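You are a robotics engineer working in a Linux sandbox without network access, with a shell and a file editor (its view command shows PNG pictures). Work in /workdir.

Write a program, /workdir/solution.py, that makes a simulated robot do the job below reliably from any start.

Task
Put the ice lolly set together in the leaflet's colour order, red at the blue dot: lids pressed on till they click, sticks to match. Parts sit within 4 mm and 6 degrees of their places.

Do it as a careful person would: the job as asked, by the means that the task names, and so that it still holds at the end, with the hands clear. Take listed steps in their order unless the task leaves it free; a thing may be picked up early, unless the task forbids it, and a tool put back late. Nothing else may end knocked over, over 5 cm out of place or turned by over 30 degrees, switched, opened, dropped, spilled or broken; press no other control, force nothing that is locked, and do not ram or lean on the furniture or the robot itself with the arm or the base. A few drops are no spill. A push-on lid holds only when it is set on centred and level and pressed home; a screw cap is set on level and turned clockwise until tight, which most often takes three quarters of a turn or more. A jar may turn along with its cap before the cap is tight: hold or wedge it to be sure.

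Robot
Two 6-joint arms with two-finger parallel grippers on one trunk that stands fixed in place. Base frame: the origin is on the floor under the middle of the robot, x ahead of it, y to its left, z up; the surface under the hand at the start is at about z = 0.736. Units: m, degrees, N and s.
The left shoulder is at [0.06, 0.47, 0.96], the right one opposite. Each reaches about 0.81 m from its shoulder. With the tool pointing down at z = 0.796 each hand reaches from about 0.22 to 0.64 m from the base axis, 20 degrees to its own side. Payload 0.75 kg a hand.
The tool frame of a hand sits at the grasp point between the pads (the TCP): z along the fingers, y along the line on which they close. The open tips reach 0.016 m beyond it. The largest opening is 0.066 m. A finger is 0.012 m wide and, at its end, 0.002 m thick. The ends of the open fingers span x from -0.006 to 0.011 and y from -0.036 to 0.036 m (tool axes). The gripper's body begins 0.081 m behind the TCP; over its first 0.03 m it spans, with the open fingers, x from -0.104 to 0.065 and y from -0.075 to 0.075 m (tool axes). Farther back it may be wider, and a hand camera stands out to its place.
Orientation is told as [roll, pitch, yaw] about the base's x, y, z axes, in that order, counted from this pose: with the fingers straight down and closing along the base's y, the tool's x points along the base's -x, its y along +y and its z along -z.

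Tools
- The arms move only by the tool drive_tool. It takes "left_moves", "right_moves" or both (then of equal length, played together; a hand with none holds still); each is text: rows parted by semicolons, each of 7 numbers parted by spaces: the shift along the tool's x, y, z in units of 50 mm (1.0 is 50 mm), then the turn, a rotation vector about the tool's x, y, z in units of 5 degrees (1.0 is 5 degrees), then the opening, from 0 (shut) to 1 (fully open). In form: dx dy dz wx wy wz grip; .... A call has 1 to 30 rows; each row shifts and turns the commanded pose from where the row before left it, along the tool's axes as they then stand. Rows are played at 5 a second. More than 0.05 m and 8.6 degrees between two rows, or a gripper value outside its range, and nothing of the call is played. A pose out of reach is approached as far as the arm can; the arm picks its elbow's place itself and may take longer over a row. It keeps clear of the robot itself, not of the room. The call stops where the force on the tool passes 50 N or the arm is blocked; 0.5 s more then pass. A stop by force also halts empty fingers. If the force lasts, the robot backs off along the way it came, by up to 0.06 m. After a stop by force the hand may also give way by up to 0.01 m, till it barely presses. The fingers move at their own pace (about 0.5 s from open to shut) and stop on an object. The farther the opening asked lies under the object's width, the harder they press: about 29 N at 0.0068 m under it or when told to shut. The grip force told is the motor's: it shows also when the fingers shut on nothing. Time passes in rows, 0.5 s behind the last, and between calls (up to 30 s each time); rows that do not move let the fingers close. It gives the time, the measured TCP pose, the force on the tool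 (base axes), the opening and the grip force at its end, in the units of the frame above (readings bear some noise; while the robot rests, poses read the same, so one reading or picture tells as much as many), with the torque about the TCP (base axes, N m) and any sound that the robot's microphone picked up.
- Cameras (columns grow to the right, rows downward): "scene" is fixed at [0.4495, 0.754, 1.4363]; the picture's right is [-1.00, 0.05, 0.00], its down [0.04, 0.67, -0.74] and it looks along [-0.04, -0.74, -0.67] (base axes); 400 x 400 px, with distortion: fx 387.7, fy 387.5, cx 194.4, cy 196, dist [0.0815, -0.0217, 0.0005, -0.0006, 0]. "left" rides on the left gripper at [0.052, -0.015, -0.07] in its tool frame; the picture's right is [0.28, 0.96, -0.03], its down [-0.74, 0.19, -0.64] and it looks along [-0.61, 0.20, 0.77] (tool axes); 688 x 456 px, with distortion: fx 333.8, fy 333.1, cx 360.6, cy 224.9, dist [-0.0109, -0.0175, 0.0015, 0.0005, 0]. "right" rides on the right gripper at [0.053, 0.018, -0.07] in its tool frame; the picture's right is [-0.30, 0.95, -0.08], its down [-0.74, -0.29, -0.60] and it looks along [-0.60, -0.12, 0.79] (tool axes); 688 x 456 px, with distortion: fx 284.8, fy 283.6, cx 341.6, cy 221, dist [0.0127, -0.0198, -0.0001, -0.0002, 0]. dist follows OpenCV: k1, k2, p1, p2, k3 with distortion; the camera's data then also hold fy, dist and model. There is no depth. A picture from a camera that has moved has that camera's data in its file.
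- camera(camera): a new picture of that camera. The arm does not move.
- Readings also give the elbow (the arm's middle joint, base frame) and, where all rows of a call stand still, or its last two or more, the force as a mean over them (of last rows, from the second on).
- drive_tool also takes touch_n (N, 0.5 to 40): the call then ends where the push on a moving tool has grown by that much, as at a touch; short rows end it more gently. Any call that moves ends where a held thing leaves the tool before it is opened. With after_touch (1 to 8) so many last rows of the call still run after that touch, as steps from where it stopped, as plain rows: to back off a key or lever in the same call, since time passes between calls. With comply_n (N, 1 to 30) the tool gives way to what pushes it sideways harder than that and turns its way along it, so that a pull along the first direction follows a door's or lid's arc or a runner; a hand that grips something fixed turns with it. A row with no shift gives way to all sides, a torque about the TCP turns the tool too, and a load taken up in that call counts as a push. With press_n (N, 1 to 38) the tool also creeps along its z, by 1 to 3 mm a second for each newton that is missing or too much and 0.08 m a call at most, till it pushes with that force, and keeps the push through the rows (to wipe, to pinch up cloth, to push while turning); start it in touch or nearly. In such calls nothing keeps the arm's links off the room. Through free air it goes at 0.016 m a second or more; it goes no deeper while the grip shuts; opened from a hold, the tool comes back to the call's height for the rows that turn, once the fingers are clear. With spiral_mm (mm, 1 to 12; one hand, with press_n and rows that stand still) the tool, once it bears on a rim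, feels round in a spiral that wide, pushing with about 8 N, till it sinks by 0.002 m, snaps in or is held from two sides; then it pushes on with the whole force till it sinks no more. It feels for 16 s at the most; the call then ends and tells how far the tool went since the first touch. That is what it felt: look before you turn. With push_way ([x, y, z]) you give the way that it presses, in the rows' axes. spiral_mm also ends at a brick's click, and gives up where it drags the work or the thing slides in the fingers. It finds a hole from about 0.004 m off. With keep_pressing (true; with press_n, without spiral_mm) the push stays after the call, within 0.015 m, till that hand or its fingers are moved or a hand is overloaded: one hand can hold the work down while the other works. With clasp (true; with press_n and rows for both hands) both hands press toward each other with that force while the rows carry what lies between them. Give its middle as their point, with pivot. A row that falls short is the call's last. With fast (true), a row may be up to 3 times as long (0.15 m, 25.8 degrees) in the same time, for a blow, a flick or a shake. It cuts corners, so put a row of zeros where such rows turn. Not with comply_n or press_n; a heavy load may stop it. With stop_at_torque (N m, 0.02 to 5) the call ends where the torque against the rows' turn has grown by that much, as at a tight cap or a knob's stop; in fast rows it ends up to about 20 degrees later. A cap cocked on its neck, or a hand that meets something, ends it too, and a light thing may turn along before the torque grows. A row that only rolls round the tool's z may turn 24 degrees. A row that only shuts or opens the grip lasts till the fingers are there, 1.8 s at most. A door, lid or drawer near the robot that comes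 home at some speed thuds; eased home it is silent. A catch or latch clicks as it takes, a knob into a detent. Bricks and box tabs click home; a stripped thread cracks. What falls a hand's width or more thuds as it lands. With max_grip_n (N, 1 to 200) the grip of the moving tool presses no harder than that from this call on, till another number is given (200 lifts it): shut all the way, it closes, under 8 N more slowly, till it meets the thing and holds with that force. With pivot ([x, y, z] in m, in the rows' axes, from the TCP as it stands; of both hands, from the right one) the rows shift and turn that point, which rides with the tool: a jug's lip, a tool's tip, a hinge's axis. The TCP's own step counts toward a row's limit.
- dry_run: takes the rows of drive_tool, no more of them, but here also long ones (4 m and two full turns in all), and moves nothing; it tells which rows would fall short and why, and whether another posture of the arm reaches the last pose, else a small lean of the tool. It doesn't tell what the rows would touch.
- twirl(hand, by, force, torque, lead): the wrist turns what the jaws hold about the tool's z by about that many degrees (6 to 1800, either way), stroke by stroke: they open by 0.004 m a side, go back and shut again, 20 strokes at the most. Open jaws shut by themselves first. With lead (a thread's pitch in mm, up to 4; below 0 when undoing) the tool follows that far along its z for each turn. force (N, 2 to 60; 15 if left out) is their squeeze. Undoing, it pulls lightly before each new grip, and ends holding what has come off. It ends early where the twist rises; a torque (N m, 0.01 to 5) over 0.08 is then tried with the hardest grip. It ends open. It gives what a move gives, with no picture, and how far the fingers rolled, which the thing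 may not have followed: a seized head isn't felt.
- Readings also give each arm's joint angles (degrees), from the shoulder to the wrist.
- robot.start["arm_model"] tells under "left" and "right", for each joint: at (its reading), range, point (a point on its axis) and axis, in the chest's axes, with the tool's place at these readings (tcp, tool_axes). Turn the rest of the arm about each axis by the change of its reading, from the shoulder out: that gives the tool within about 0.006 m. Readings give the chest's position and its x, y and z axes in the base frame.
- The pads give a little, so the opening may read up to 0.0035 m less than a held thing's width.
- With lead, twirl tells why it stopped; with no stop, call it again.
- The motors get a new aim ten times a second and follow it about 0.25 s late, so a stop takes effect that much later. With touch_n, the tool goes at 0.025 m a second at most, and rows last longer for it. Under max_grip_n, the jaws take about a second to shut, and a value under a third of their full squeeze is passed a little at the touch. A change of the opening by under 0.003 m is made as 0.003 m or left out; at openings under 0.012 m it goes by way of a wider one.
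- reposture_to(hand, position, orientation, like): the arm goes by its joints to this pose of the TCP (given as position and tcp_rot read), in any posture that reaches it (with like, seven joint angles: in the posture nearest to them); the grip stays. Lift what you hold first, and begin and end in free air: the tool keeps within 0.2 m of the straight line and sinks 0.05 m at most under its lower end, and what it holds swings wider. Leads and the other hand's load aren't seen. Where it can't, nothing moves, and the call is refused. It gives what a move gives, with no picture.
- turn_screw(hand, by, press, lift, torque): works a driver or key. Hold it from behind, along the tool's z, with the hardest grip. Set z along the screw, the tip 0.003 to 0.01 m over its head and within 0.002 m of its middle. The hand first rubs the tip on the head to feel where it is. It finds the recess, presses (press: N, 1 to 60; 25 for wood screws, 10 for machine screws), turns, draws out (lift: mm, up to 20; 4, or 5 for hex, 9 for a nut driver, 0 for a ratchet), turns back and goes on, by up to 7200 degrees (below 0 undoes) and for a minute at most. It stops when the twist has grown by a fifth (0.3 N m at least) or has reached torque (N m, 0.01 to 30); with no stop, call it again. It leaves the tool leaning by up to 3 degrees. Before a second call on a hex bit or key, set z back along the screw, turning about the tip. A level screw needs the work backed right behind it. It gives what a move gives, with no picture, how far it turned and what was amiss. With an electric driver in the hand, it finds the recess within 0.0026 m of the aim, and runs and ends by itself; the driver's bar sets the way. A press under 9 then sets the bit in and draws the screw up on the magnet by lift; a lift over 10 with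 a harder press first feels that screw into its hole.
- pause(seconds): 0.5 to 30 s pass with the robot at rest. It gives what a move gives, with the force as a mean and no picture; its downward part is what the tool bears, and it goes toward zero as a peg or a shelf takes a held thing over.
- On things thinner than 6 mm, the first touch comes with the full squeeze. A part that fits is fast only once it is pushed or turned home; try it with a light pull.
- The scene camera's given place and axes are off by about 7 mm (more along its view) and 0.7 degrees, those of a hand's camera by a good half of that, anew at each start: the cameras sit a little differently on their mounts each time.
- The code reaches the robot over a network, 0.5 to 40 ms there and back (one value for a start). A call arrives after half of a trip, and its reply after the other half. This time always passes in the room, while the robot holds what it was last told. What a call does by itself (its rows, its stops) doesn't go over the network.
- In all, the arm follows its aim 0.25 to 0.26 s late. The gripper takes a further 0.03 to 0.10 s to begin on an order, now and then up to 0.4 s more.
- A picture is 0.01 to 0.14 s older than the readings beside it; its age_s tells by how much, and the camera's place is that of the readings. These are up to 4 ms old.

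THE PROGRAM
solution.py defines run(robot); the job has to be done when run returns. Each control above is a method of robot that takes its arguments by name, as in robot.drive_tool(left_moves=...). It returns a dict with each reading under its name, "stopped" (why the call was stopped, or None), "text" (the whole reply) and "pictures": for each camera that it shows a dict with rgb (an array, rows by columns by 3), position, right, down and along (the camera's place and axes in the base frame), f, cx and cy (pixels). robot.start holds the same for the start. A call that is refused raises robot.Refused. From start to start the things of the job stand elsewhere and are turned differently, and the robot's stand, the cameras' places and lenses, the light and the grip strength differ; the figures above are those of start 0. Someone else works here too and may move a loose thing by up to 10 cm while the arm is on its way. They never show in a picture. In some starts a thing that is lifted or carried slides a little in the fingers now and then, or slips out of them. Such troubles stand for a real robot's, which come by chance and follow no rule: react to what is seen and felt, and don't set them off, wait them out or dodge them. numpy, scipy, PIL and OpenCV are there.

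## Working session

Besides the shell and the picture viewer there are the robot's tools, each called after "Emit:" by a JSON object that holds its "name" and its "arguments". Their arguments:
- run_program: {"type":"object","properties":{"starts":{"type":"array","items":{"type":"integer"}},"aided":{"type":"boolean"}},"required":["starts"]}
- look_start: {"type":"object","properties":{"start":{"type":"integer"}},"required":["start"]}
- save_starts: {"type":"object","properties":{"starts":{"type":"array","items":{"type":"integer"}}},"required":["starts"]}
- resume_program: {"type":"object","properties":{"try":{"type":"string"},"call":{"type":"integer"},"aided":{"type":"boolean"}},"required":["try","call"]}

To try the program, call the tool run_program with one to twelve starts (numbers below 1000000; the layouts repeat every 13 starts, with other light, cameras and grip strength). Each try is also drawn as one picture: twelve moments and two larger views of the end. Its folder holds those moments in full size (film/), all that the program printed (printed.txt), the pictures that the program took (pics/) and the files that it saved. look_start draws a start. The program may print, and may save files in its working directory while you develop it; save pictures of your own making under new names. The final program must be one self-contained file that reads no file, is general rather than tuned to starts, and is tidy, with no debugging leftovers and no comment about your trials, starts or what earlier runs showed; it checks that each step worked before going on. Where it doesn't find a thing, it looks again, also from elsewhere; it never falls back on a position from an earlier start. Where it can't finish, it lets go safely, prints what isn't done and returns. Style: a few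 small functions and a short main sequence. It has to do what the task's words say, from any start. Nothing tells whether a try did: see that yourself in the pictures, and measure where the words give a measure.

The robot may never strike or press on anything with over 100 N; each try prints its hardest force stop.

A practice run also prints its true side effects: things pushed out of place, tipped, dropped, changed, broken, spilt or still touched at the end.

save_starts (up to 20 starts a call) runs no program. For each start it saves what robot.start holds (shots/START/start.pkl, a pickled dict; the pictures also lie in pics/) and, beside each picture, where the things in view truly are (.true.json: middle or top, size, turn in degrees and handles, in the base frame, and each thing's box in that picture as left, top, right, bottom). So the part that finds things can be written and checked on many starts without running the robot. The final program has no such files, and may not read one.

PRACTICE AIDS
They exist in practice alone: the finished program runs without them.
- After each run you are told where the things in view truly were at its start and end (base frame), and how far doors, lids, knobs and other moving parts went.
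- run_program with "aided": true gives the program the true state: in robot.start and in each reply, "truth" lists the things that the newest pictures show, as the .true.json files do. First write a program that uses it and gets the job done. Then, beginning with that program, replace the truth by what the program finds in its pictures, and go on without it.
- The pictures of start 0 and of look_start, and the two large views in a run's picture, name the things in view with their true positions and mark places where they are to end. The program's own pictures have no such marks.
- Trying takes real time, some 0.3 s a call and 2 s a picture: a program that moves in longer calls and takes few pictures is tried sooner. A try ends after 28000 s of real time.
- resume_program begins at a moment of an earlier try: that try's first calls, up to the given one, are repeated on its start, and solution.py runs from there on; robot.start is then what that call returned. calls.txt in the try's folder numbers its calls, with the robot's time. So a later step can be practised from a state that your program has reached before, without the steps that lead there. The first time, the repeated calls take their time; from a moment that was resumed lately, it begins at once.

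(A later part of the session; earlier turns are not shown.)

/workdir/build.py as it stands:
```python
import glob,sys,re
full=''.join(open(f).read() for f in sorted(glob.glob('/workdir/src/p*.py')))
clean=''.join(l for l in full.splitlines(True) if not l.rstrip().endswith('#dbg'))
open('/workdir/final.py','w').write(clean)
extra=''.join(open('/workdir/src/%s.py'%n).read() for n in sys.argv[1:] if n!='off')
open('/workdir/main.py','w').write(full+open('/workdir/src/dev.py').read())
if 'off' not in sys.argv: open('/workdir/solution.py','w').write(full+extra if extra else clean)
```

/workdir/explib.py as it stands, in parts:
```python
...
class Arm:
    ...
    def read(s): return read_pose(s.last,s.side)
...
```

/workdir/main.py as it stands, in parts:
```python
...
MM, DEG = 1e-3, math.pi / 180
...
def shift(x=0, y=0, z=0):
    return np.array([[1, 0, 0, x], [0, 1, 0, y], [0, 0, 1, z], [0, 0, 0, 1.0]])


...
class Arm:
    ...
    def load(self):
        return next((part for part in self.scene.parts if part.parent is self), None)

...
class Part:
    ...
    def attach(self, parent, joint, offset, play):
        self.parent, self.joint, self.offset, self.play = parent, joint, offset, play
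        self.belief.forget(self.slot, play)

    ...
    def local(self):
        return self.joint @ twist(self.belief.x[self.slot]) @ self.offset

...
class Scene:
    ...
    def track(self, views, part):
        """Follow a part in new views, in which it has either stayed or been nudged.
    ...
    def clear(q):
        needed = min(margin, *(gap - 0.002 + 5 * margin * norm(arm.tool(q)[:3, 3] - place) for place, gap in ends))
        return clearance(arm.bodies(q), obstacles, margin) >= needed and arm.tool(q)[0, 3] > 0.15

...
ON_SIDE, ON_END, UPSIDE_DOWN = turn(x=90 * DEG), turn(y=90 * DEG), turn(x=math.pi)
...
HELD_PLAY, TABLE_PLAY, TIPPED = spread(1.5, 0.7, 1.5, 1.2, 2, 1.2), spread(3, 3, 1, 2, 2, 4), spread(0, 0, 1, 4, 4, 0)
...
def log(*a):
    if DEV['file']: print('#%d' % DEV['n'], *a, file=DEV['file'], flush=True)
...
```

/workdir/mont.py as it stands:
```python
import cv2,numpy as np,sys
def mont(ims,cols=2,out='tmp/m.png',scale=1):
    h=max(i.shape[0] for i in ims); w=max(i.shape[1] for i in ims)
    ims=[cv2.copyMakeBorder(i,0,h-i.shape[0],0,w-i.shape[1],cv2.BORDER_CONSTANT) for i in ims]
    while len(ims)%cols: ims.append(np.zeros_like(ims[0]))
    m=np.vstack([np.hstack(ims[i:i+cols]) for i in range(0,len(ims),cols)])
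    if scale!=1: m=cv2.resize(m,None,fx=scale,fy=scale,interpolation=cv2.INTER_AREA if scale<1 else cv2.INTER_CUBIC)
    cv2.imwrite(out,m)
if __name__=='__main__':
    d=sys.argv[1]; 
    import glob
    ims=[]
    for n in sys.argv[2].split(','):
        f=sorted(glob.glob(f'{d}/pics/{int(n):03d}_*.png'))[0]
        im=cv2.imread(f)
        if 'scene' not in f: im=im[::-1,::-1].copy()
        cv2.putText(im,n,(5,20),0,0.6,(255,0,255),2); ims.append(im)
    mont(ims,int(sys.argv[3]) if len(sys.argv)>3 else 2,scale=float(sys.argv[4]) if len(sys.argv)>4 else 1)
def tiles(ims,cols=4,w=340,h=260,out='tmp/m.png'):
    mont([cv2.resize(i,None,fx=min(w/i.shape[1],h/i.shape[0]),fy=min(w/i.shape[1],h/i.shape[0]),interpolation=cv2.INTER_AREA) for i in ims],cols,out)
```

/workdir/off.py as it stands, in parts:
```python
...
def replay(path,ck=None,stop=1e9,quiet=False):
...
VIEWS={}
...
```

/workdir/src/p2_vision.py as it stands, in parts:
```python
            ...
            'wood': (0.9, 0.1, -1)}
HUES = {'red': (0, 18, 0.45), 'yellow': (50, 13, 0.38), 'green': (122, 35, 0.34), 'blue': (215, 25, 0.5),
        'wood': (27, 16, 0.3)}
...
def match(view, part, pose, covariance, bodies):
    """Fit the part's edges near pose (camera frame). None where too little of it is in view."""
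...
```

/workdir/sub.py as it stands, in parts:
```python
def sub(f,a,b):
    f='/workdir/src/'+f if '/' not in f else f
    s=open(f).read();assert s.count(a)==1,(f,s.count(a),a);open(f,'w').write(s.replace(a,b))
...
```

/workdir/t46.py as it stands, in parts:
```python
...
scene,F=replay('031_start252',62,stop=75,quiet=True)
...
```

View /workdir/tmp/m.png

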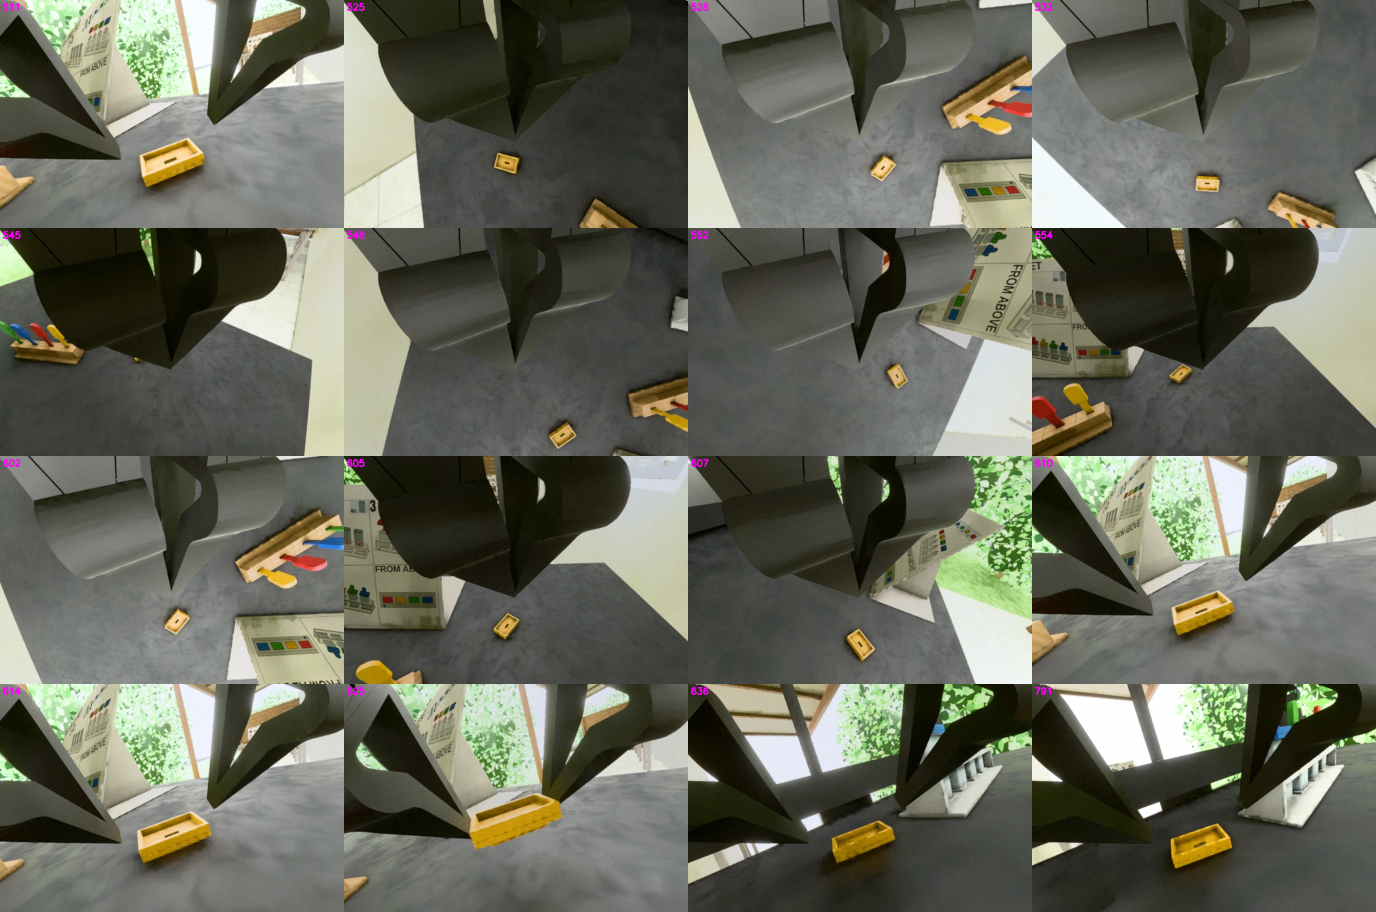

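```bash
cd /workdir && cat > t60.py <<'EOF'
import cv2,numpy as np,glob
def wb(rgb):
    patches = cv2.resize(rgb, None, fx=0.2, fy=0.2, interpolation=cv2.INTER_AREA).reshape(-1, 3)
    grey = patches[(patches.min(1) > 0.6 * patches.max(1)) & (patches.min(1) > 20) & (patches.max(1) < 250)]
    return cv2.transform(rgb, np.diag(grey.mean() / grey.mean(0))), grey.mean() / grey.mean(0)
if __name__=='__main__':
  P={511:(172,162),525:(507-344,162),528:(882-688,167),532:(1208-1032,183),548:(562-344,434-228),552:(897-688,375-228),554:(1181-1032,373-228),602:(177,621-456),605:(505-344,625-456),607:(860-688,644-456),610:(1203-1032,612-456),614:(174,838-684),625:(515-344,820-684),636:(862-688,842-684),791:(1202-1032,845-684)}
  W={528:(960-688,108),525:(610-344,218),532:(1290-1032,205),548:(645-344,402-228),554:(1100-1032,415-228),602:(255,575-456)}
  for name,Q in (('lid',P),('wood',W)):
   for n,(x,y) in Q.items():
    f=glob.glob('runs/051_start331/pics/%03d_*.png'%n)[0]
    rgb=cv2.imread(f)[::-1,::-1,::-1].copy(); b,g=wb(rgb)
    out=[]
    for im in (rgb,b):
        hsv=cv2.cvtColor(cv2.GaussianBlur(np.float32(im),(0,0),0.7),cv2.COLOR_RGB2HSV)
        r=30 if name=='lid' else 12
        p=hsv[max(0,2*y-r):2*y+r,2*x-r:2*x+r].reshape(-1,3);p=p[p[:,1]>0.3]
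        out.append(np.percentile(p[:,0],[10,50,90]).round(0))
    print(name,n,g.round(2),*out,np.percentile(p[:,1],[10,50,90]).round(2))
EOF
python3 t60.py
```

```text
lid 511 [0.99 0.96 1.06] [37. 40. 44.] [30. 40. 43.] [0.32 0.88 0.98]
lid 525 [0.97 0.96 1.08] [40. 42. 45.] [38. 39. 42.] [0.46 0.68 0.82]
lid 528 [0.98 0.97 1.05] [36. 39. 42.] [32. 37. 41.] [0.32 0.49 0.74]
lid 532 [0.99 0.97 1.03] [37. 39. 43.] [33. 36. 42.] [0.35 0.52 0.88]
lid 548 [0.98 0.96 1.07] [38. 40. 43.] [35. 37. 42.] [0.38 0.56 0.92]
lid 552 [0.99 0.97 1.04] [37. 39. 43.] [32. 37. 41.] [0.34 0.47 0.76]
lid 554 [0.97 0.96 1.07] [40. 43. 54.] [37. 41. 53.] [0.38 0.56 0.82]
lid 602 [0.98 0.97 1.05] [36. 38. 42.] [32. 36. 41.] [0.32 0.47 0.7 ]
lid 605 [0.98 0.96 1.07] [39. 41. 44.] [36. 38. 42.] [0.41 0.6  0.83]
lid 607 [0.99 0.94 1.09] [38. 40. 43.] [31. 35. 39.] [0.38 0.59 0.88]
lid 610 [0.99 0.96 1.06] [37. 42. 45.] [31. 40. 43.] [0.37 0.9  0.99]
lid 614 [0.99 0.96 1.06] [37. 43. 45.] [31. 41. 43.] [0.36 0.94 0.99]
lid 625 [0.99 0.96 1.05] [38. 44. 45.] [32. 42. 43.] [0.4  0.94 0.98]
lid 636 [0.99 0.95 1.07] [41. 44. 45.] [39. 42. 43.] [0.88 0.99 1.  ]
lid 791 [0.98 0.95 1.08] [42. 44. 45.] [41. 42. 44.] [0.87 0.98 1.  ]
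wood 528 [0.98 0.97 1.05] [36. 38. 39.] [34. 36. 37.] [0.5  0.57 0.69]
wood 525 [0.97 0.96 1.08] [38. 40. 41.] [34. 38. 40.] [0.51 0.7  0.88]
wood 532 [0.99 0.97 1.03] [36. 37. 38.] [32. 35. 37.] [0.44 0.57 0.64]
wood 548 [0.98 0.96 1.07] [36. 39. 40.] [31. 37. 39.] [0.38 0.65 0.78]
wood 554 [0.97 0.96 1.07] [35. 38. 40.] [29. 36. 39.] [0.34 0.64 0.77]
wood 602 [0.98 0.97 1.05] [33. 34. 42.] [28. 33. 42.] [0.31 0.42 0.95]
```

```bash
cd /workdir && ls shots | tr '\n' ' '; ls shots/0/pics; python3 -c "
import json;d=json.load(open('shots/0/pics/000_right.true.json'));print(str(d)[:900])"
```

```text
0 1 10 11 12 129 13 14 15 16 17 18 19 2 3 4 5 6 7 8 9 000_left.json
000_left.png
000_left.true.json
000_right.json
000_right.png
000_right.true.json
000_scene.json
000_scene.png
000_scene.true.json
{'time_s': 0.0, 'things': [{'name': 'lolly stand', 'centre': [0.361, 0.069, 0.763], 'size': [0.31, 0.085, 0.053], 'yaw': -76.0, 'tilt': 0, 'foot_top_z': [0.736, 0.79], 'box': [359, -7, 632, 185]}, {'name': 'lolly mould', 'centre': [0.496, 0.402, 0.782], 'size': [0.049, 0.028, 0.09], 'yaw': -5.0, 'tilt': 0, 'foot_top_z': [0.736, 0.827], 'box': [679, 108, 732, 165]}, {'name': 'red lolly stick', 'centre': [0.548, 0.163, 0.802], 'size': [0.025, 0.009, 0.115], 'yaw': -91.0, 'tilt': 2, 'foot_top_z': [0.745, 0.86]}, {'name': 'lolly mould', 'centre': [0.576, 0.262, 0.782], 'size': [0.049, 0.028, 0.09], 'yaw': 148.0, 'tilt': 0, 'foot_top_z': [0.736, 0.827], 'box': [583, 177, 632, 198]}, {'name': 'yellow lolly stick', 'centre': [0.546, 0.057, 0.802], 'size': [0.025, 0.009, 0.115], 'yaw': -91.0, 'tilt': 2, 'foot_top_z': [0.745, 0.86]}, {'name': 'lolly mould', 'centre': [0.395, 0.359, 0.782], 'size'
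```

Emit:
{"name": "save_starts", "arguments": {"starts": [331,500,501,502,503,504,505,506,507,508,509,510,511,512,513,514,515,516,517,518]}}

```text
shots/331: start.pkl, pics/000_scene.true.json, pics/000_right.true.json, pics/000_left.true.json
shots/500: start.pkl, pics/000_scene.true.json, pics/000_right.true.json, pics/000_left.true.json
shots/501: start.pkl, pics/000_scene.true.json, pics/000_right.true.json, pics/000_left.true.json
shots/502: start.pkl, pics/000_scene.true.json, pics/000_right.true.json, pics/000_left.true.json
shots/503: start.pkl, pics/000_scene.true.json, pics/000_right.true.json, pics/000_left.true.json
shots/504: start.pkl, pics/000_scene.true.json, pics/000_right.true.json, pics/000_left.true.json
shots/505: start.pkl, pics/000_scene.true.json, pics/000_right.true.json, pics/000_left.true.json
shots/506: start.pkl, pics/000_scene.true.json, pics/000_right.true.json, pics/000_left.true.json
shots/507: start.pkl, pics/000_scene.true.json, pics/000_right.true.json, pics/000_left.true.json
shots/508: start.pkl, pics/000_scene.true.json, pics/000_right.true.json, pics/000_left.true.json
shots/509: start.pkl, pics/000_scene.true.json, pics/000_right.true.json, pics/000_left.true.json
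shots/510: start.pkl, pics/000_scene.true.json, pics/000_right.true.json, pics/000_left.true.json
shots/511: start.pkl, pics/000_scene.true.json, pics/000_right.true.json, pics/000_left.true.json
shots/512: start.pkl, pics/000_scene.true.json, pics/000_right.true.json, pics/000_left.true.json
shots/513: start.pkl, pics/000_scene.true.json, pics/000_right.true.json, pics/000_left.true.json
shots/514: start.pkl, pics/000_scene.true.json, pics/000_right.true.json, pics/000_left.true.json
shots/515: start.pkl, pics/000_scene.true.json, pics/000_right.true.json, pics/000_left.true.json
shots/516: start.pkl, pics/000_scene.true.json, pics/000_right.true.json, pics/000_left.true.json
shots/517: start.pkl, pics/000_scene.true.json, pics/000_right.true.json, pics/000_left.true.json
shots/518: start.pkl, pics/000_scene.true.json, pics/000_right.true.json, pics/000_left.true.json
```

```bash
cd /workdir && cat > t61.py <<'EOF'
import cv2,numpy as np,glob,os,pickle
from t60 import wb
from multiprocessing import Pool
def one(r):
    fs=sorted([f for f in glob.glob(r+'/pics/*.png') if 'scene' not in f],key=lambda f:int(os.path.basename(f).split('_')[0]))
    if len(fs)<150: return None
    out={k:[] for k in 'rygb'}
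    for f in fs[len(fs)//3::2]:
        rgb=cv2.imread(f)[:,:,::-1].copy(); b,g=wb(rgb)
        x,y=(352,215) if 'left' in f else (320,215)
        hsv=cv2.cvtColor(cv2.GaussianBlur(np.float32(b[y-60:y+50,x-50:x+50]),(0,0),0.7),cv2.COLOR_RGB2HSV).reshape(-1,3)
        p=hsv[(hsv[:,1]>0.3)&(hsv[:,2]>70)]; h=(p[:,0]+40)%360-40
        for k,(a,c) in dict(r=(-40,18),y=(18,75),g=(75,175),b=(175,270)).items():
            m=(h>a)&(h<c)
            if m.sum()>2500: out[k].append(np.r_[np.percentile(h[m],[10,50,90]),np.median(p[m,1])])
    return r,{k:np.array(v) for k,v in out.items()}
if __name__=='__main__':
    rs={r.split('start')[1]:r for r in sorted(glob.glob('runs/*_start*'),key=lambda r:len(glob.glob(r+'/pics/*.png')))}
    res=[x for x in Pool(4).map(one,rs.values()) if x]
    pickle.dump(res,open('tmp/hues.pkl','wb'))
    for k in 'rygb':
        t=np.array([[int(r.split('start')[1]),o[k][:,1].min(),np.median(o[k][:,1]),o[k][:,1].max(),np.median(o[k][:,3])] for r,o in res if len(o[k])])
        print(k,len(t),'median hue pct',np.percentile(t[:,2],[0,2,10,50,90,98,100]).round(),'min',np.percentile(t[:,1],[0,2,10]).round(),'max',np.percentile(t[:,3],[90,98,100]).round(),'sat',np.percentile(t[:,4],[0,5,50]).round(2))
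        o=np.argsort(t[:,2]);print('   low',t[o[:6]][:,[0,2]].round().astype(int).tolist(),'high',t[o[-6:]][:,[0,2]].round().astype(int).tolist())
EOF
nproc; time python3 t61.py
```

```text
2
r 139 median hue pct [-7. -5. -1.  4. 10. 12. 15.] min [-8. -7. -5.] max [13. 16. 17.] sat [0.42 0.59 0.76]
   low [[282, -7], [257, -6], [289, -5], [126, -4], [189, -3], [258, -3]] high [[314, 12], [327, 12], [223, 12], [301, 12], [245, 13], [163, 15]]
y 146 median hue pct [30. 37. 41. 44. 47. 50. 59.] min [21. 25. 28.] max [51. 67. 71.] sat [0.39 0.54 0.82]
   low [[319, 30], [109, 30], [158, 37], [306, 37], [165, 38], [316, 39]] high [[119, 50], [317, 50], [239, 50], [314, 50], [163, 54], [236, 59]]
g 143 median hue pct [ 83.  88. 110. 117. 123. 126. 131.] min [79. 83. 89.] max [127. 131. 138.] sat [0.35 0.39 0.59]
   low [[141, 83], [124, 84], [201, 85], [306, 89], [275, 102], [309, 103]] high [[308, 125], [282, 126], [169, 126], [299, 126], [247, 130], [294, 131]]
b 143 median hue pct [202. 205. 211. 215. 220. 223. 225.] min [200. 202. 207.] max [222. 224. 228.] sat [0.39 0.51 0.75]
   low [[310, 202], [236, 205], [128, 205], [167, 205], [297, 206], [323, 207]] high [[270, 222], [267, 222], [170, 223], [274, 223], [265, 223], [314, 225]]
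real	1m39.358s
user	2m44.069s
sys	0m9.163s
```

```bash
cd /workdir && python3 mont.py runs/051_start331 862,863,878,879,887,888,905,906,909,922,941,950,959,1015,1016,1033 4 0.5; cp tmp/m.png tmp/m1.png; python3 mont.py runs/051_start331 1034,1037,1040,1046,1059,1060,1068,1069,1081,1082,1124,1125,1161,1162,1187,1188 4 0.5
```

```text
(no output)
```

View /workdir/tmp/m1.png

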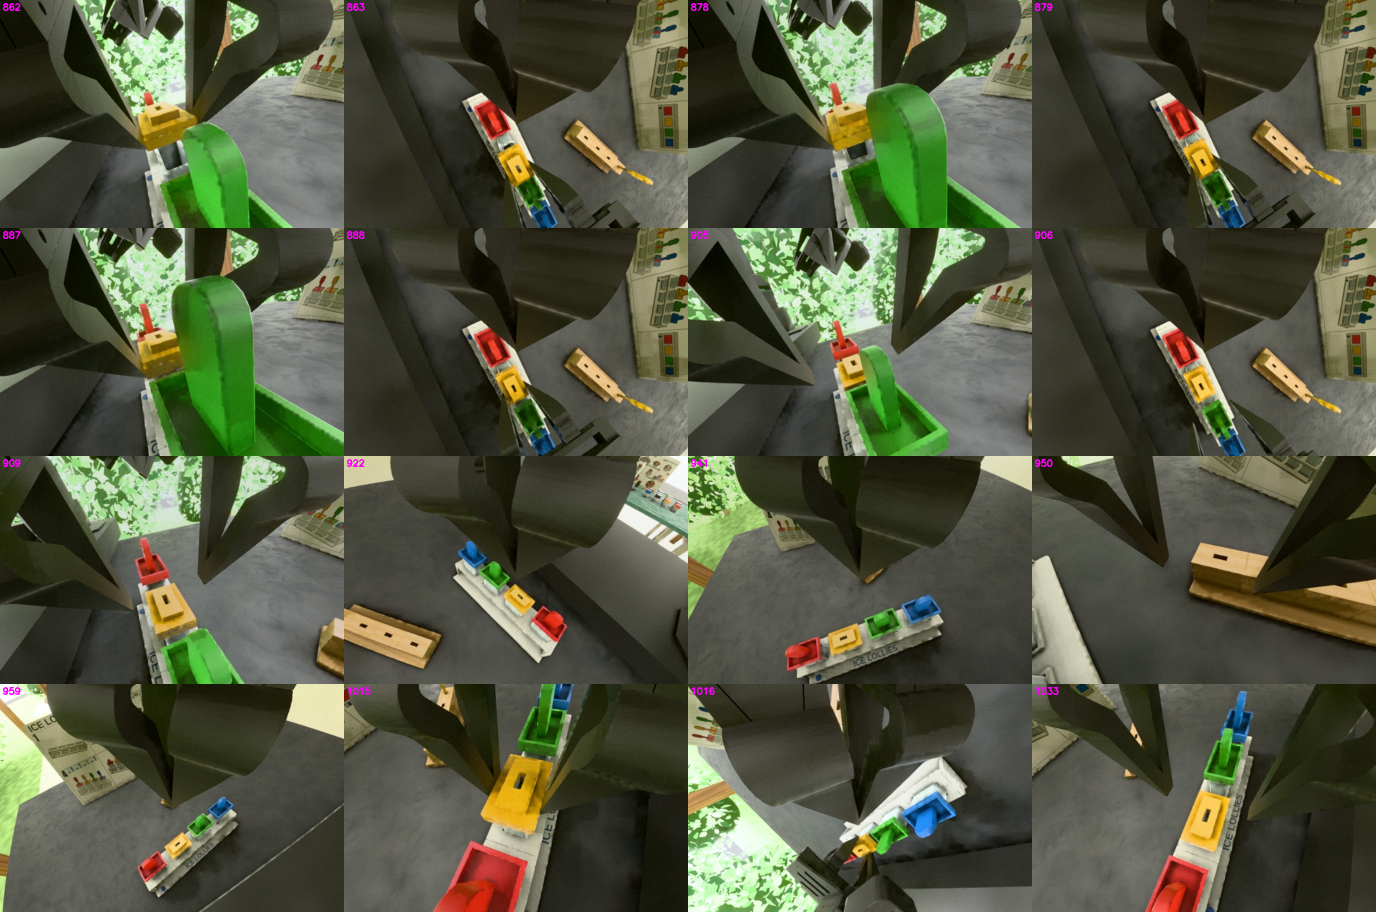

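View /workdir/tmp/m.png

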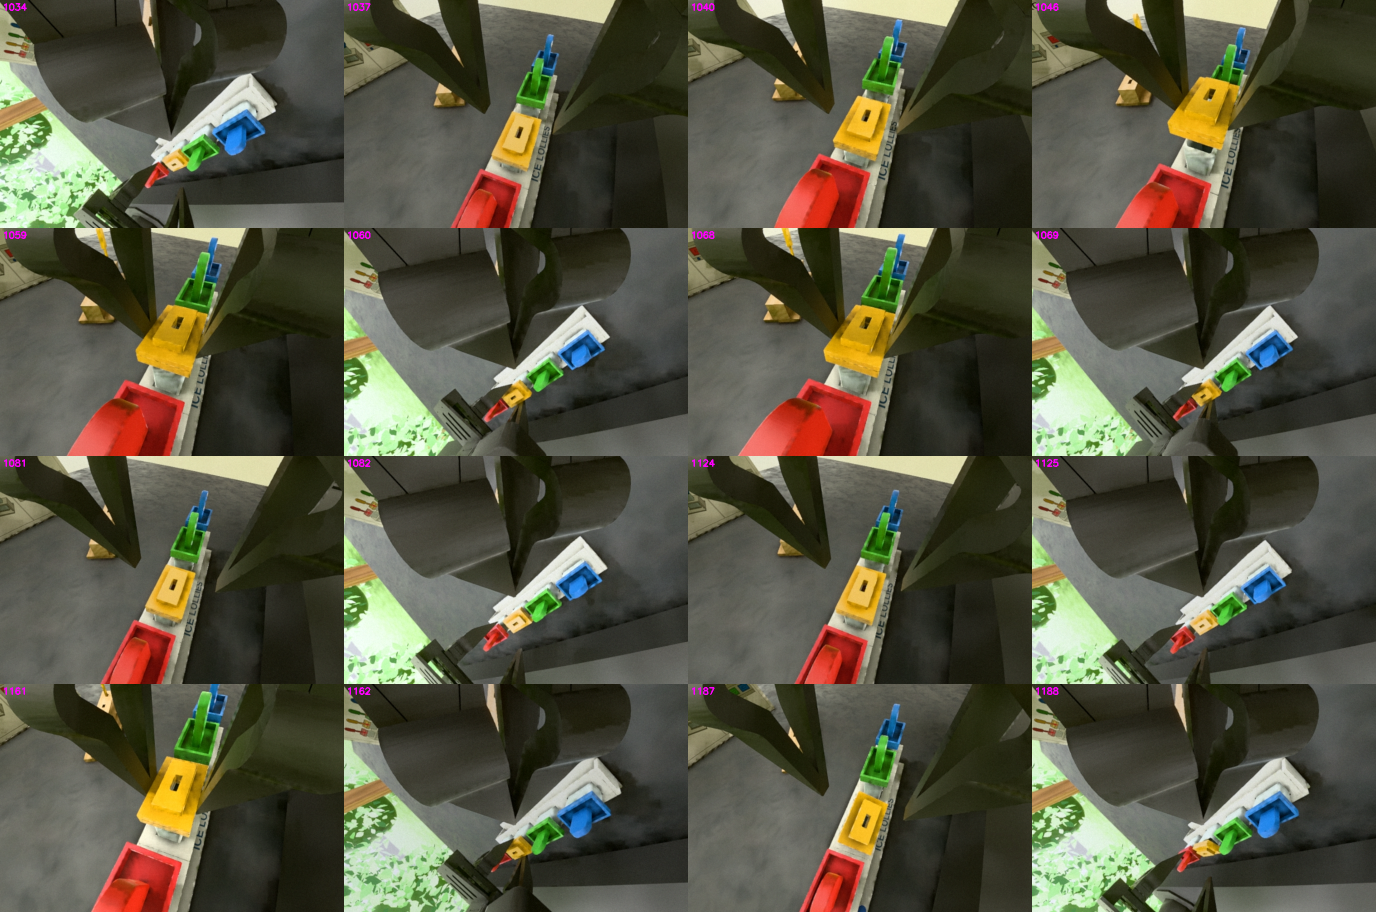

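```bash
cd /workdir && python3 mont.py runs/051_start331 791,794,798,810,813,815,824,834,839,841,845,847,850,854,859,862 4 0.5
```

```text
(no output)
```

View /workdir/tmp/m.png

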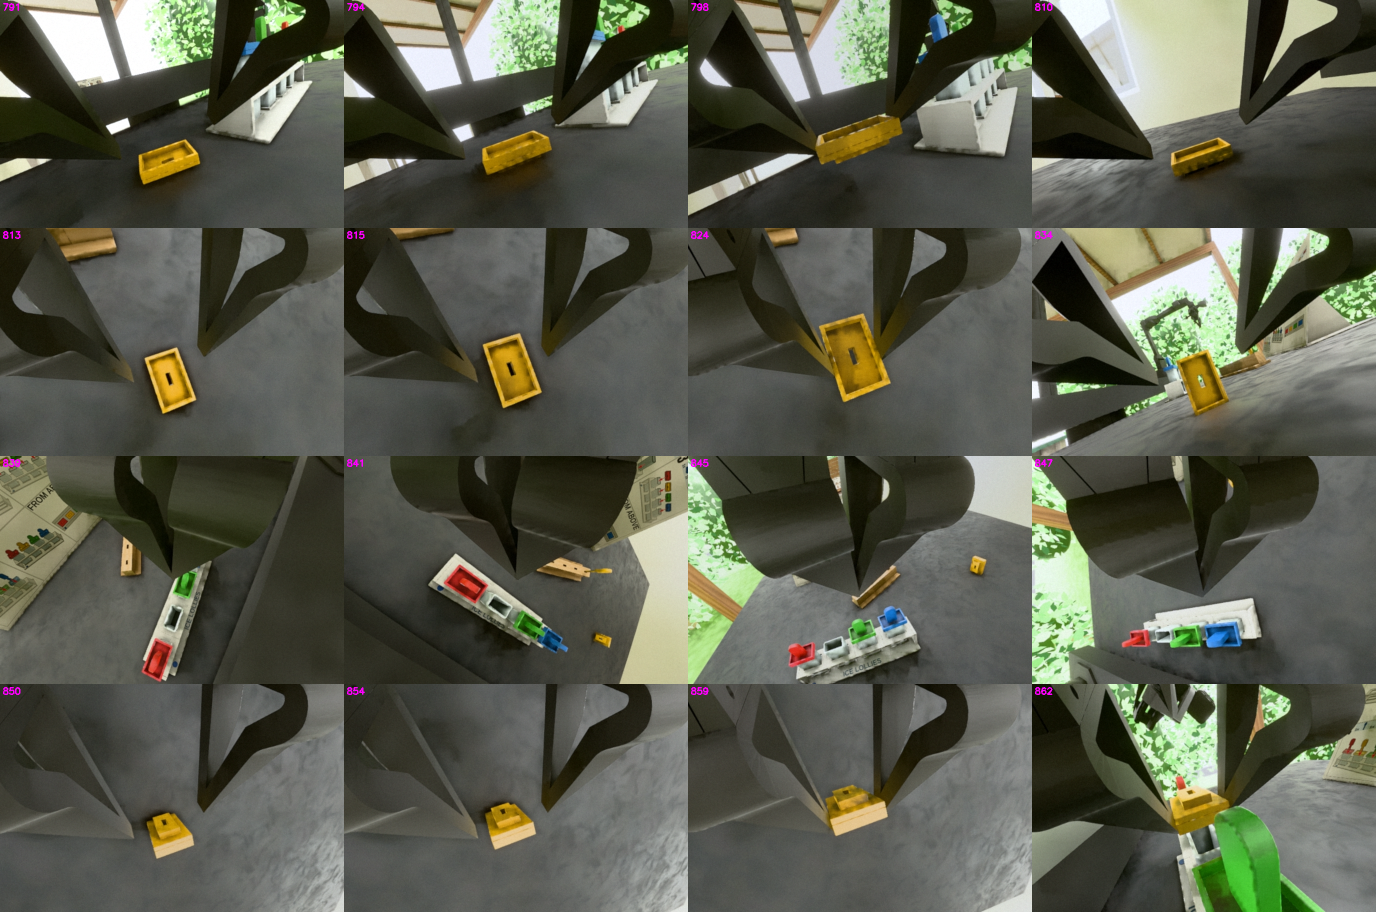

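```bash
cd /workdir && cat off.py fake.py | head -80; ls -d runs/04[03]_* | wc -l; ls runs/043_start296 | head -30; sed -n 1,207p src/p3_arm.py
```

```text
import sys,pickle,time,importlib,os,glob
os.environ.get('NB') or os.system('python3 /workdir/build.py off')
import main as S
from main import *
from mont import mont,tiles
from truth import things
class Stub:
    def __init__(s,start): s.start=start
def getlog(path):
    path=path if '/' in path else 'runs/'+path
    L=pickle.load(open(path+'/log.pkl','rb'));files=sorted(glob.glob(path+'/pics/*.png'),key=lambda f:int(os.path.basename(f).split('_')[0]));cams=[r for n,k,r in L['log'] if n=='camera']
    for r,f in zip(cams,files[len(files)-len(cams):]):
        for p in r['pictures'].values(): p['file']=f
    return L
def pic(p):
    return p if p['rgb'] is not None else dict(p,rgb=cv2.imread(p['file'])[:,:,::-1])
def load(path,upto=None):
    L=getlog(path);scene=Scene(Stub(L['start']));views=[]
    for i,(n,k,r) in enumerate(L['log'][:upto]):
        if n=='drive_tool':
            for a in scene.arms: a.reply=r;a.note(a.solve(a.reading(),np.inf))
        if n=='camera':
            a=scene.arms[k['camera']=='right'];views.append(View(pic(r['pictures'][a.side]),a));views[-1].truth=r.get('truth');views[-1].n=i+1
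    return scene,views
def yaw(p): T=p.pose();return math.degrees(math.atan2(T[1,0],T[0,0]))
def truthify(scene,n):
    th=things(n%13);s=scene.scale();m=iter(scene.moulds);z0=[t for t in th if t['name']=='lolly stand'][0]['foot_top_z'][0]
    for t in th:
        k=t['name'].split()[-1];c=t['name'].split()[0]
        p={'holder':scene.holder,'lid':scene.lids.get(c),'stick':scene.sticks.get(c)}.get(k) if k!='mould' else next(m,None)
        if p: p.attach(scene,shift(*np.array(t['centre'][:2])/s,.008*(k=='stick')),turn(z=t['yaw']*DEG),spread(3,3,.5,2,2,2) if k=='stick' else spread(3,3,.3,.1,.1,1.5))
class End(BaseException): pass
class Replay:
    class Refused(Exception): pass
        s.L=getlog(path);s.start=s.L['start'];s.stop=1e9
        t=open('runs/'+path+'/log.txt').readline();s.base=int(t.split()[0][1:]) if 'CHECKPOINT' in t else 0
    def __getattr__(s,name):
        def call(**kw):
            i=DEV['n']-s.base
            if i>=len(s.L['log']) or DEV['n']>=s.stop or s.L['log'][i][0]!=name or set(kw)!=set(s.L['log'][i][1]) or kw.get('camera')!=s.L['log'][i][1].get('camera'): raise End(DEV['n'])
            r=s.L['log'][i][2]
            return dict(r,pictures={c:pic(p) for c,p in r['pictures'].items()})
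        return call
def replay(path,ck=None,stop=1e9,quiet=False):
    "returns (scene, {function name: its locals}) where the replay ended"
    R=Replay(path);R.stop=stop;tap=Tap(R);DEV.update(n=0,pics=False,file=None if quiet else sys.stdout)
    keep=S.Scene,S.assign,S.take_stock
    if ck:
        scene=thaw(open('runs/%s/ck%04d.pkl'%(path,ck),'rb').read(),tap);S.Scene=lambda r:scene;S.assign=S.take_stock=lambda *a:None
    try: S.run(tap)
    except BaseException as e:
        print('ENDED',repr(e));tb=e.__traceback__;F={}
        while tb: F[tb.tb_frame.f_code.co_name]=dict(tb.tb_frame.f_locals);tb=tb.tb_next
        return F['run']['scene'],F
    finally: S.Scene,S.assign,S.take_stock=keep
def ckpt(path,ck): return thaw(open('runs/%s/ck%04d.pkl'%(path,ck),'rb').read(),None)
def zoom(scene,view,parts,z=3,pad=25):
    "crop round parts[0]; green = matched edge samples, red = not"
    im=cv2.resize(np.clip(view.rgb[:,:,::-1],0,255).astype(np.uint8),None,fx=z,fy=z,interpolation=cv2.INTER_CUBIC);box=None
    for p in parts:
        e=outline(view,p,inv(view.pose)@p.pose(),*scene.around(view,p))
        if not len(e.pixels): continue
        f=contrasts(view.channels(p.colour),e,1).max(1)
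        for u,c in zip(e.pixels,f): cv2.circle(im,tuple(np.round(((u+.5)*z-.5)*16).astype(int)),16,(0,255,0) if c>.8 else (0,0,255),-1,cv2.LINE_AA,4)
        if box is None: c=view.project(carry(inv(view.pose)@p.pose(),p.shape.corners))[0];box=np.int32(np.maximum(c.min(0)-pad,0)*z),np.int32((c.max(0)+pad)*z)
    return im[box[0][1]:box[1][1],box[0][0]:box[1][0]][::-1,::-1].copy()
VIEWS={}
def _keep(self,arm,f=Scene.snap):
    v=f(self,arm);VIEWS[v.n]=v;return v
Scene.snap=_keep
import pickle,numpy as np
from kin import *
class Refused(Exception): pass
class Fake:
    "ideal arms, start pictures only"
    Refused=Refused
    def __init__(s,n): s.start=pickle.load(open(f'shots/{n}/start.pkl','rb')); s.r=dict(s.start); s.T={k:read_pose(s.start,k) for k in SH}; s.rows=0
    def drive_tool(s,**kw):
        for side in SH:
24
calls.txt
ck0062.pkl
ck0104.pkl
ck0143.pkl
ck0182.pkl
ck0236.pkl
ck0311.pkl
ck0358.pkl
ck0367.pkl
ck0490.pkl
ck0537.pkl
ck0579.pkl
ck0637.pkl
ck0689.pkl
ck0731.pkl
film
film.png
log.pkl
log.txt
o0065.jpg
o0069.jpg
o0074.jpg
o0079.jpg
o0080.jpg
o0084.jpg
o0085.jpg
o0088.jpg
o0089.jpg
o0092.jpg
o0093.jpg


# ---------------------------------------------------------------- arms

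UPPER_ARM, FOREARM_LENGTH, HAND_LENGTH, FULL_OPENING = (0.05955, 0, 0.3), 0.3, 0.1997, 0.066
LOWEST = np.array([-100, -70, 27, -168, 14, -168]) * DEG
HIGHEST = np.array([100, 67.5, 150, 168, 118, 168]) * DEG
MARGIN = np.array([5, 2.2, 6, 4, 6, 4]) * DEG
PARKED = np.array([0, -5, 90, 0, 90, 0]) * DEG
FRICTION = np.array([0.08, 0.8, 0.45, 0.12, 0.25, 0.2]) * DEG
STIFFNESS = np.array([120, 265, 265, 35, 140, 35])
PLAY = np.array([0.12, 0.15, 0.15, 0.15, 0.25, 0.15]) * DEG
TOUCH = 18


class Trouble(Exception):
    """A step did not work."""


class Belief:
    """A Kalman filter over small errors. Each owner reads its own slot of x."""

    def __init__(self):
        self.x, self.covariance = np.zeros(0), np.zeros((0, 0))

    def add(self, deviations):
        grow = (0, len(deviations))
        slot = slice(len(self.x), len(self.x) + grow[1])
        self.x, self.covariance = np.pad(self.x, grow), np.pad(self.covariance, grow)
        self.loosen(slot, deviations)
        return slot

    def state(self):
        return self.x.copy(), self.covariance.copy()

    def restore(self, state):
        self.x, self.covariance = (array.copy() for array in state)

    def loosen(self, slot, deviations):
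        self.covariance[slot, slot] += np.diag(np.square(deviations))

    def forget(self, slot, deviations, keep=0.0):
        self.x[slot] *= keep
        self.covariance[slot] *= keep
        self.covariance[:, slot] *= keep
        self.loosen(slot, np.multiply(deviations, math.sqrt(1 - keep ** 2)))

    def slopes(self, function, slots):
        """How the pose that the function gives changes with each error in the slots."""
        back, slopes = inv(function()), np.zeros((6, len(self.x)))
        for k in {k for slot in slots for k in range(slot.start, slot.stop)}:
            self.x[k] += 1e-6
            change = back @ function()
            self.x[k] -= 1e-6
            slopes[:, k] = np.r_[change[:3, 3], change[2, 1], change[0, 2], change[1, 0]] / 1e-6
        return slopes

    def update(self, slopes, covariance, fit):
        gain = self.covariance @ slopes.T @ inv(covariance)
        self.x += gain @ fit.move
        self.covariance -= gain @ (covariance - inv(fit.information)) @ gain.T
        self.covariance = (self.covariance + self.covariance.T) / 2


class Arm:
    """One arm. Joint angles are true ones, except `read` (from the motors) and `aim` (sent to them)."""

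    def __init__(self, scene, side):
        self.scene, self.side, self.belief, self.other = scene, side, scene.belief, None
        self.shoulder = np.array([0.06, 0.47 if side == 'left' else -0.47, 0.96])
        self.offsets = self.belief.add(np.array([1.2, 0.7, 0.7, 2.5, 1.2, 3]) * DEG)
        self.play = self.belief.add(PLAY)
        self.mount_error = self.belief.add(spread(2.5, 2.5, 2.5, 0.45, 0.45, 0.45))
        self.slots = [self.offsets, self.play, self.mount_error, scene.slot]
        self.reply, self.first_picture = scene.robot.start, scene.robot.start['pictures'][side]
        self.nominal_mount = inv(self.reading()) @ camera_pose(self.first_picture)
        self.aim = self.read = self.solve(self.reading(), np.inf)
        self.opening, self.sag = FULL_OPENING, np.zeros(6)

    def elbow(self, q):
        return shift(*self.shoulder) @ turn(z=q[0]) @ turn(y=q[1]) @ shift(*UPPER_ARM) @ turn(y=q[2])

    def tool(self, q=None):
        q = self.joints() if q is None else q
        wrist = turn(z=q[3]) @ turn(y=q[4]) @ turn(z=q[5])
        return self.elbow(q) @ shift(z=FOREARM_LENGTH) @ wrist @ shift(z=HAND_LENGTH)

    def solve(self, pose, slack=0.0):
        """Joint angles for a tool pose; None if they pass the limits by more than so many margins."""
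        x, y, z = pose[:3, 3] - HAND_LENGTH * pose[:3, 2] - self.shoulder
        upper, span = math.hypot(*UPPER_ARM), math.hypot(x, y, z)
        if slack < np.inf and not 0.1 < span < upper + FOREARM_LENGTH:
            return None
        near, far = (math.acos(min(1, (a * a + span * span - b * b) / (2 * a * span)))
                     for a, b in ((upper, FOREARM_LENGTH), (FOREARM_LENGTH, upper)))
        waist, pitch = math.atan2(y, x), math.atan2(math.hypot(x, y), z)
        shoulder = pitch - near - math.atan2(UPPER_ARM[0], UPPER_ARM[2])
        wrist = turn(y=-pitch - far) @ turn(z=-waist) @ pose
        q = np.array([waist, shoulder, pitch + far - shoulder, math.atan2(wrist[1, 2], wrist[0, 2]),
                      math.atan2(math.hypot(*wrist[2, :2]), wrist[2, 2]), math.atan2(wrist[2, 1], -wrist[2, 0])])
        read = q - self.belief.x[self.offsets]
        return q if (np.maximum(LOWEST - read, read - HIGHEST) < slack * MARGIN).all() else None

    def reach(self, pose):
        if (q := self.solve(pose, 1)) is None:
            raise Trouble(f'the {self.side} arm cannot reach there')
        return q

    def slopes(self, point):
        """How a point of the tool frame moves with each joint."""
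        q = self.joints()
        return np.array([carry(self.tool(q + step) - self.tool(q), point) for step in np.eye(6) * 1e-6]).T / 1e-6

    def get(self, name):
        return self.reply[f'{self.side}_{name}']

    def reading(self):
        roll, pitch, yaw = np.array(self.get('tcp_rot')) * DEG
        return shift(*self.get('position')) @ turn(z=yaw) @ turn(y=pitch) @ turn(x=roll) @ turn(y=math.pi)

    def note(self, read):
        """Take new readings. The play in the joints changes as they move."""
        travel = abs(read - self.read).max()
        self.belief.forget(self.play, PLAY, math.exp(-travel / (20 * DEG) - min(travel / (3 * DEG), 0.05)))
        self.read = read

    @contextlib.contextmanager
    def as_at(self, read):
        """Think of the arm as it stood when an earlier picture was taken."""
        now = self.read
        self.note(read)
        yield
        self.note(now)

    def joints(self):
        return self.read + self.belief.x[self.offsets] + self.belief.x[self.play]

    def mount(self):
        return self.nominal_mount @ twist(self.belief.x[self.mount_error])

    def camera(self):
        return self.tool() @ self.mount()

    def pose(self):
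        """The frame of what the hand holds."""
        return self.tool() @ self.scene.scaling()

    def hand(self, opening=None):
        return hand_shape(round((opening or self.get('width')) / MM), round(self.nominal_mount[1, 3] / MM))

    def load(self):
        return next((part for part in self.scene.parts if part.parent is self), None)

    def bodies(self, q=None, opening=None, load=True):
        q = self.joints() if q is None else q
        tool, part = self.tool(q), load and self.load()
        held = [(part.shape, tool @ self.scene.scaling() @ part.local())] if part else []
        return [(self.hand(opening), tool), (FOREARM, self.elbow(q))] + held

    def send(self, aims):
        """Play one row for each aim. Tells whether that went without a stop or a click."""
        for first in range(0, len(aims), 30):
            poses = [self.tool(q) for q in [self.aim, *aims[first:first + 30]]]
            steps = [untwist(inv(a) @ b) / spread(50, 50, 50, 5, 5, 5) for a, b in zip(poses, poses[1:])]
            rows = ';'.join(' '.join(f'{v:.5f}' for v in (*step, self.opening / FULL_OPENING)) for step in steps)
            reply = self.scene.robot.drive_tool(**{f'{self.side}_moves': rows})
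            for arm in (self, self.other):
                arm.reply = reply
                arm.note(arm.solve(arm.reading(), np.inf))
            self.aim = aims[first:first + 30][-1].copy()
            if reply['stopped'] or 'out of reach' in reply['text'] or abs(self.aim - self.read).max() > 12 * DEG:
                self.aim = self.read
            if re.search('heard:.*(snap|click)', reply['text']):
                self.scene.clicks += 1
                return False
            if self.aim is self.read:
                return False
        return True

    def follow(self, path, learn=True):
        """Go through joint angles, each moving joint aimed ahead by its friction and its sag."""
        bias, start = self.joints() - self.read, self.read
        at, aim, aims = start, self.aim, []
        for q in path:
            moving = abs(q - bias - at) > 0.1 * FRICTION + 0.01 * DEG
            aim = np.where(moving, q - bias + self.sag + np.sign(q - bias - at) * FRICTION, aim)
            at = np.where(moving, q - bias, at)
            aims += self.between(aims[-1] if aims else self.aim, aim, 0.04)
        done = self.send(aims)
        if done and learn and norm(self.get('force')) < TOUCH:
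            self.sag = np.clip(self.sag + 0.5 * (at != start) * (at - self.read), -3 * DEG, 3 * DEG)
        return done

    def relax(self, lean=0):
        """Aim each joint at where it stands, so that friction holds it; with lean, just short of moving that way."""
        self.send(self.between(self.aim, self.read + self.sag + np.multiply(lean, FRICTION), 0.04))

    def between(self, start, end, step=0.028):
        """Joint angles from start (left out) to end, at most a step apart at the tool."""
        poses = [self.tool(q) for q in np.linspace(start, end, 5)]
        moves = np.array([untwist(inv(a) @ b) for a, b in zip(poses, poses[1:])])
        length = 4 * max(norm(moves[:, :3], axis=1).max(), 0.3 * norm(moves[:, 3:], axis=1).max())
        return list(np.linspace(start, end, 2 + int(length / step))[1:])

    def grip(self, opening):
        self.opening = min(opening, FULL_OPENING)
        self.send([self.aim] * 3)
```

```bash
cd /workdir && cat > e1.py <<'EOF'
from sub import *
sub('p2_vision.py',"""HUES = {'red': (0, 18, 0.45), 'yellow': (50, 13, 0.38),""","""HUES = {'red': (3, 19, 0.45), 'yellow': (45, 18, 0.38),""")
EOF
cat > t62.py <<'EOF'
import os,sys,re,glob
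os.environ['NB']='1';os.environ['OMP_NUM_THREADS']='1';os.environ['OPENBLAS_NUM_THREADS']='1'
from off import *
import io,contextlib
from multiprocessing import Pool
def flip(scene,p,views):
    p.attach(p.parent,np.eye(4),p.local()@shift(z=(23 if p.kind=='lid' else 85)*MM)@UPSIDE_DOWN,HELD_PLAY)
    return scene.track(views,p)
def one(r):
    out=[];L=open('runs/'+r+'/log.txt').read().split('\n')
    for i,l in enumerate(L):
        m=re.match(r'#(\d+) MOVE (\w+) (lid|mould) (\S+)',l)
        if not m or not os.path.exists('runs/%s/ck%04d.pkl'%(r,int(m[1]))): continue
        if m[3]=='mould' and i%3: continue
        n=next((x for x in L[i+1:] if 'in hand' in x or 'CHECKPOINT' in x),'')
        if 'in hand' not in n: continue
        n=int(n.split()[0][1:]);VIEWS.clear()
        with contextlib.redirect_stdout(io.StringIO()): scene,F=replay(r,int(m[1]),n,True)
        p=next((a.load() for a in scene.arms if a.load()),None)
        if n not in VIEWS or not p: continue
        v=[VIEWS[n]];a=scene.track(v,p);b=flip(scene,p,v);b2=scene.track(v,p);c=flip(scene,p,v)
        out.append((r,n,str(p),m[4],a,b,b2,c))
    return out
if __name__=='__main__':
    rs=[os.path.basename(r) for r in sorted(glob.glob('runs/04[03]_*'))]
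    res=sum(Pool(2).map(one,rs,1),[]);pickle.dump(res,open('tmp/flip.pkl','wb'))
    for k in ('lid','mould'):
        R=[x for x in res if x[2].endswith(k)];t=np.array([x[4:] for x in R])
        print(k,len(t),'right',np.nanpercentile(t[:,0],[0,5,50]),'wrong',np.nanpercentile(t[:,1],[50,95,100]),'margin',np.nanpercentile(t[:,0]-t[:,1],[0,5,25,50]),'back',np.nanpercentile(t[:,3]-t[:,2],[0,5,25,50]))
        for x in sorted(R,key=lambda x:x[4]-x[5])[:6]: print('  ',x[:4],np.round(x[4:],2))
EOF
python3 build.py off; time timeout 560 python3 t62.py
```

```text
lid 100 right [0.60 0.85 0.99] wrong [0.74 0.86 1.00] margin [-0.38  0.08  0.17  0.23] back [-0.39  0.08  0.17  0.23]
   ('043_start304', 557, 'yellow lid', 're+41') [0.62 1.00 1.00 0.61]
   ('043_start304', 535, 'yellow lid', 're-133') [0.60 0.86 0.87 0.65]
   ('043_start304', 602, 'yellow lid', 'rs+4') [0.68 0.80 0.80 0.69]
   ('043_start304', 945, 'yellow lid', 're-28') [1.00 0.99 0.99 0.99]
   ('043_start303', 248, 'red lid', 'rs+44') [0.84 0.76 0.73 0.68]
   ('040_start292', 248, 'green lid', 'rs+4') [0.89 0.81 0.81 0.89]
mould 30 right [0.88 0.90 0.98] wrong [0.79 0.94 0.96] margin [-0.01  0.05  0.10  0.17] back [-0.20  0.03  0.07  0.13]
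   ('043_start305', 110, 'white mould', 'ls-4') [0.95 0.96 0.95 0.97]
   ('043_start303', 115, 'white mould', 'ls-4') [0.95 0.90 0.91 0.95]
   ('043_start305', 203, 'white mould', 'ls-4') [0.98 0.93 0.94 0.99]
   ('043_start307', 217, 'white mould', 'ls+4') [0.97 0.91 0.90 0.97]
   ('043_start303', 153, 'white mould', 'ls+4') [1.01 0.94 0.94 1.01]
   ('040_start285', 192, 'white mould', 'ls+4') [1.00 0.92 0.92 1.00]
real	3m11.868s
user	5m53.612s
sys	0m2.913s
```

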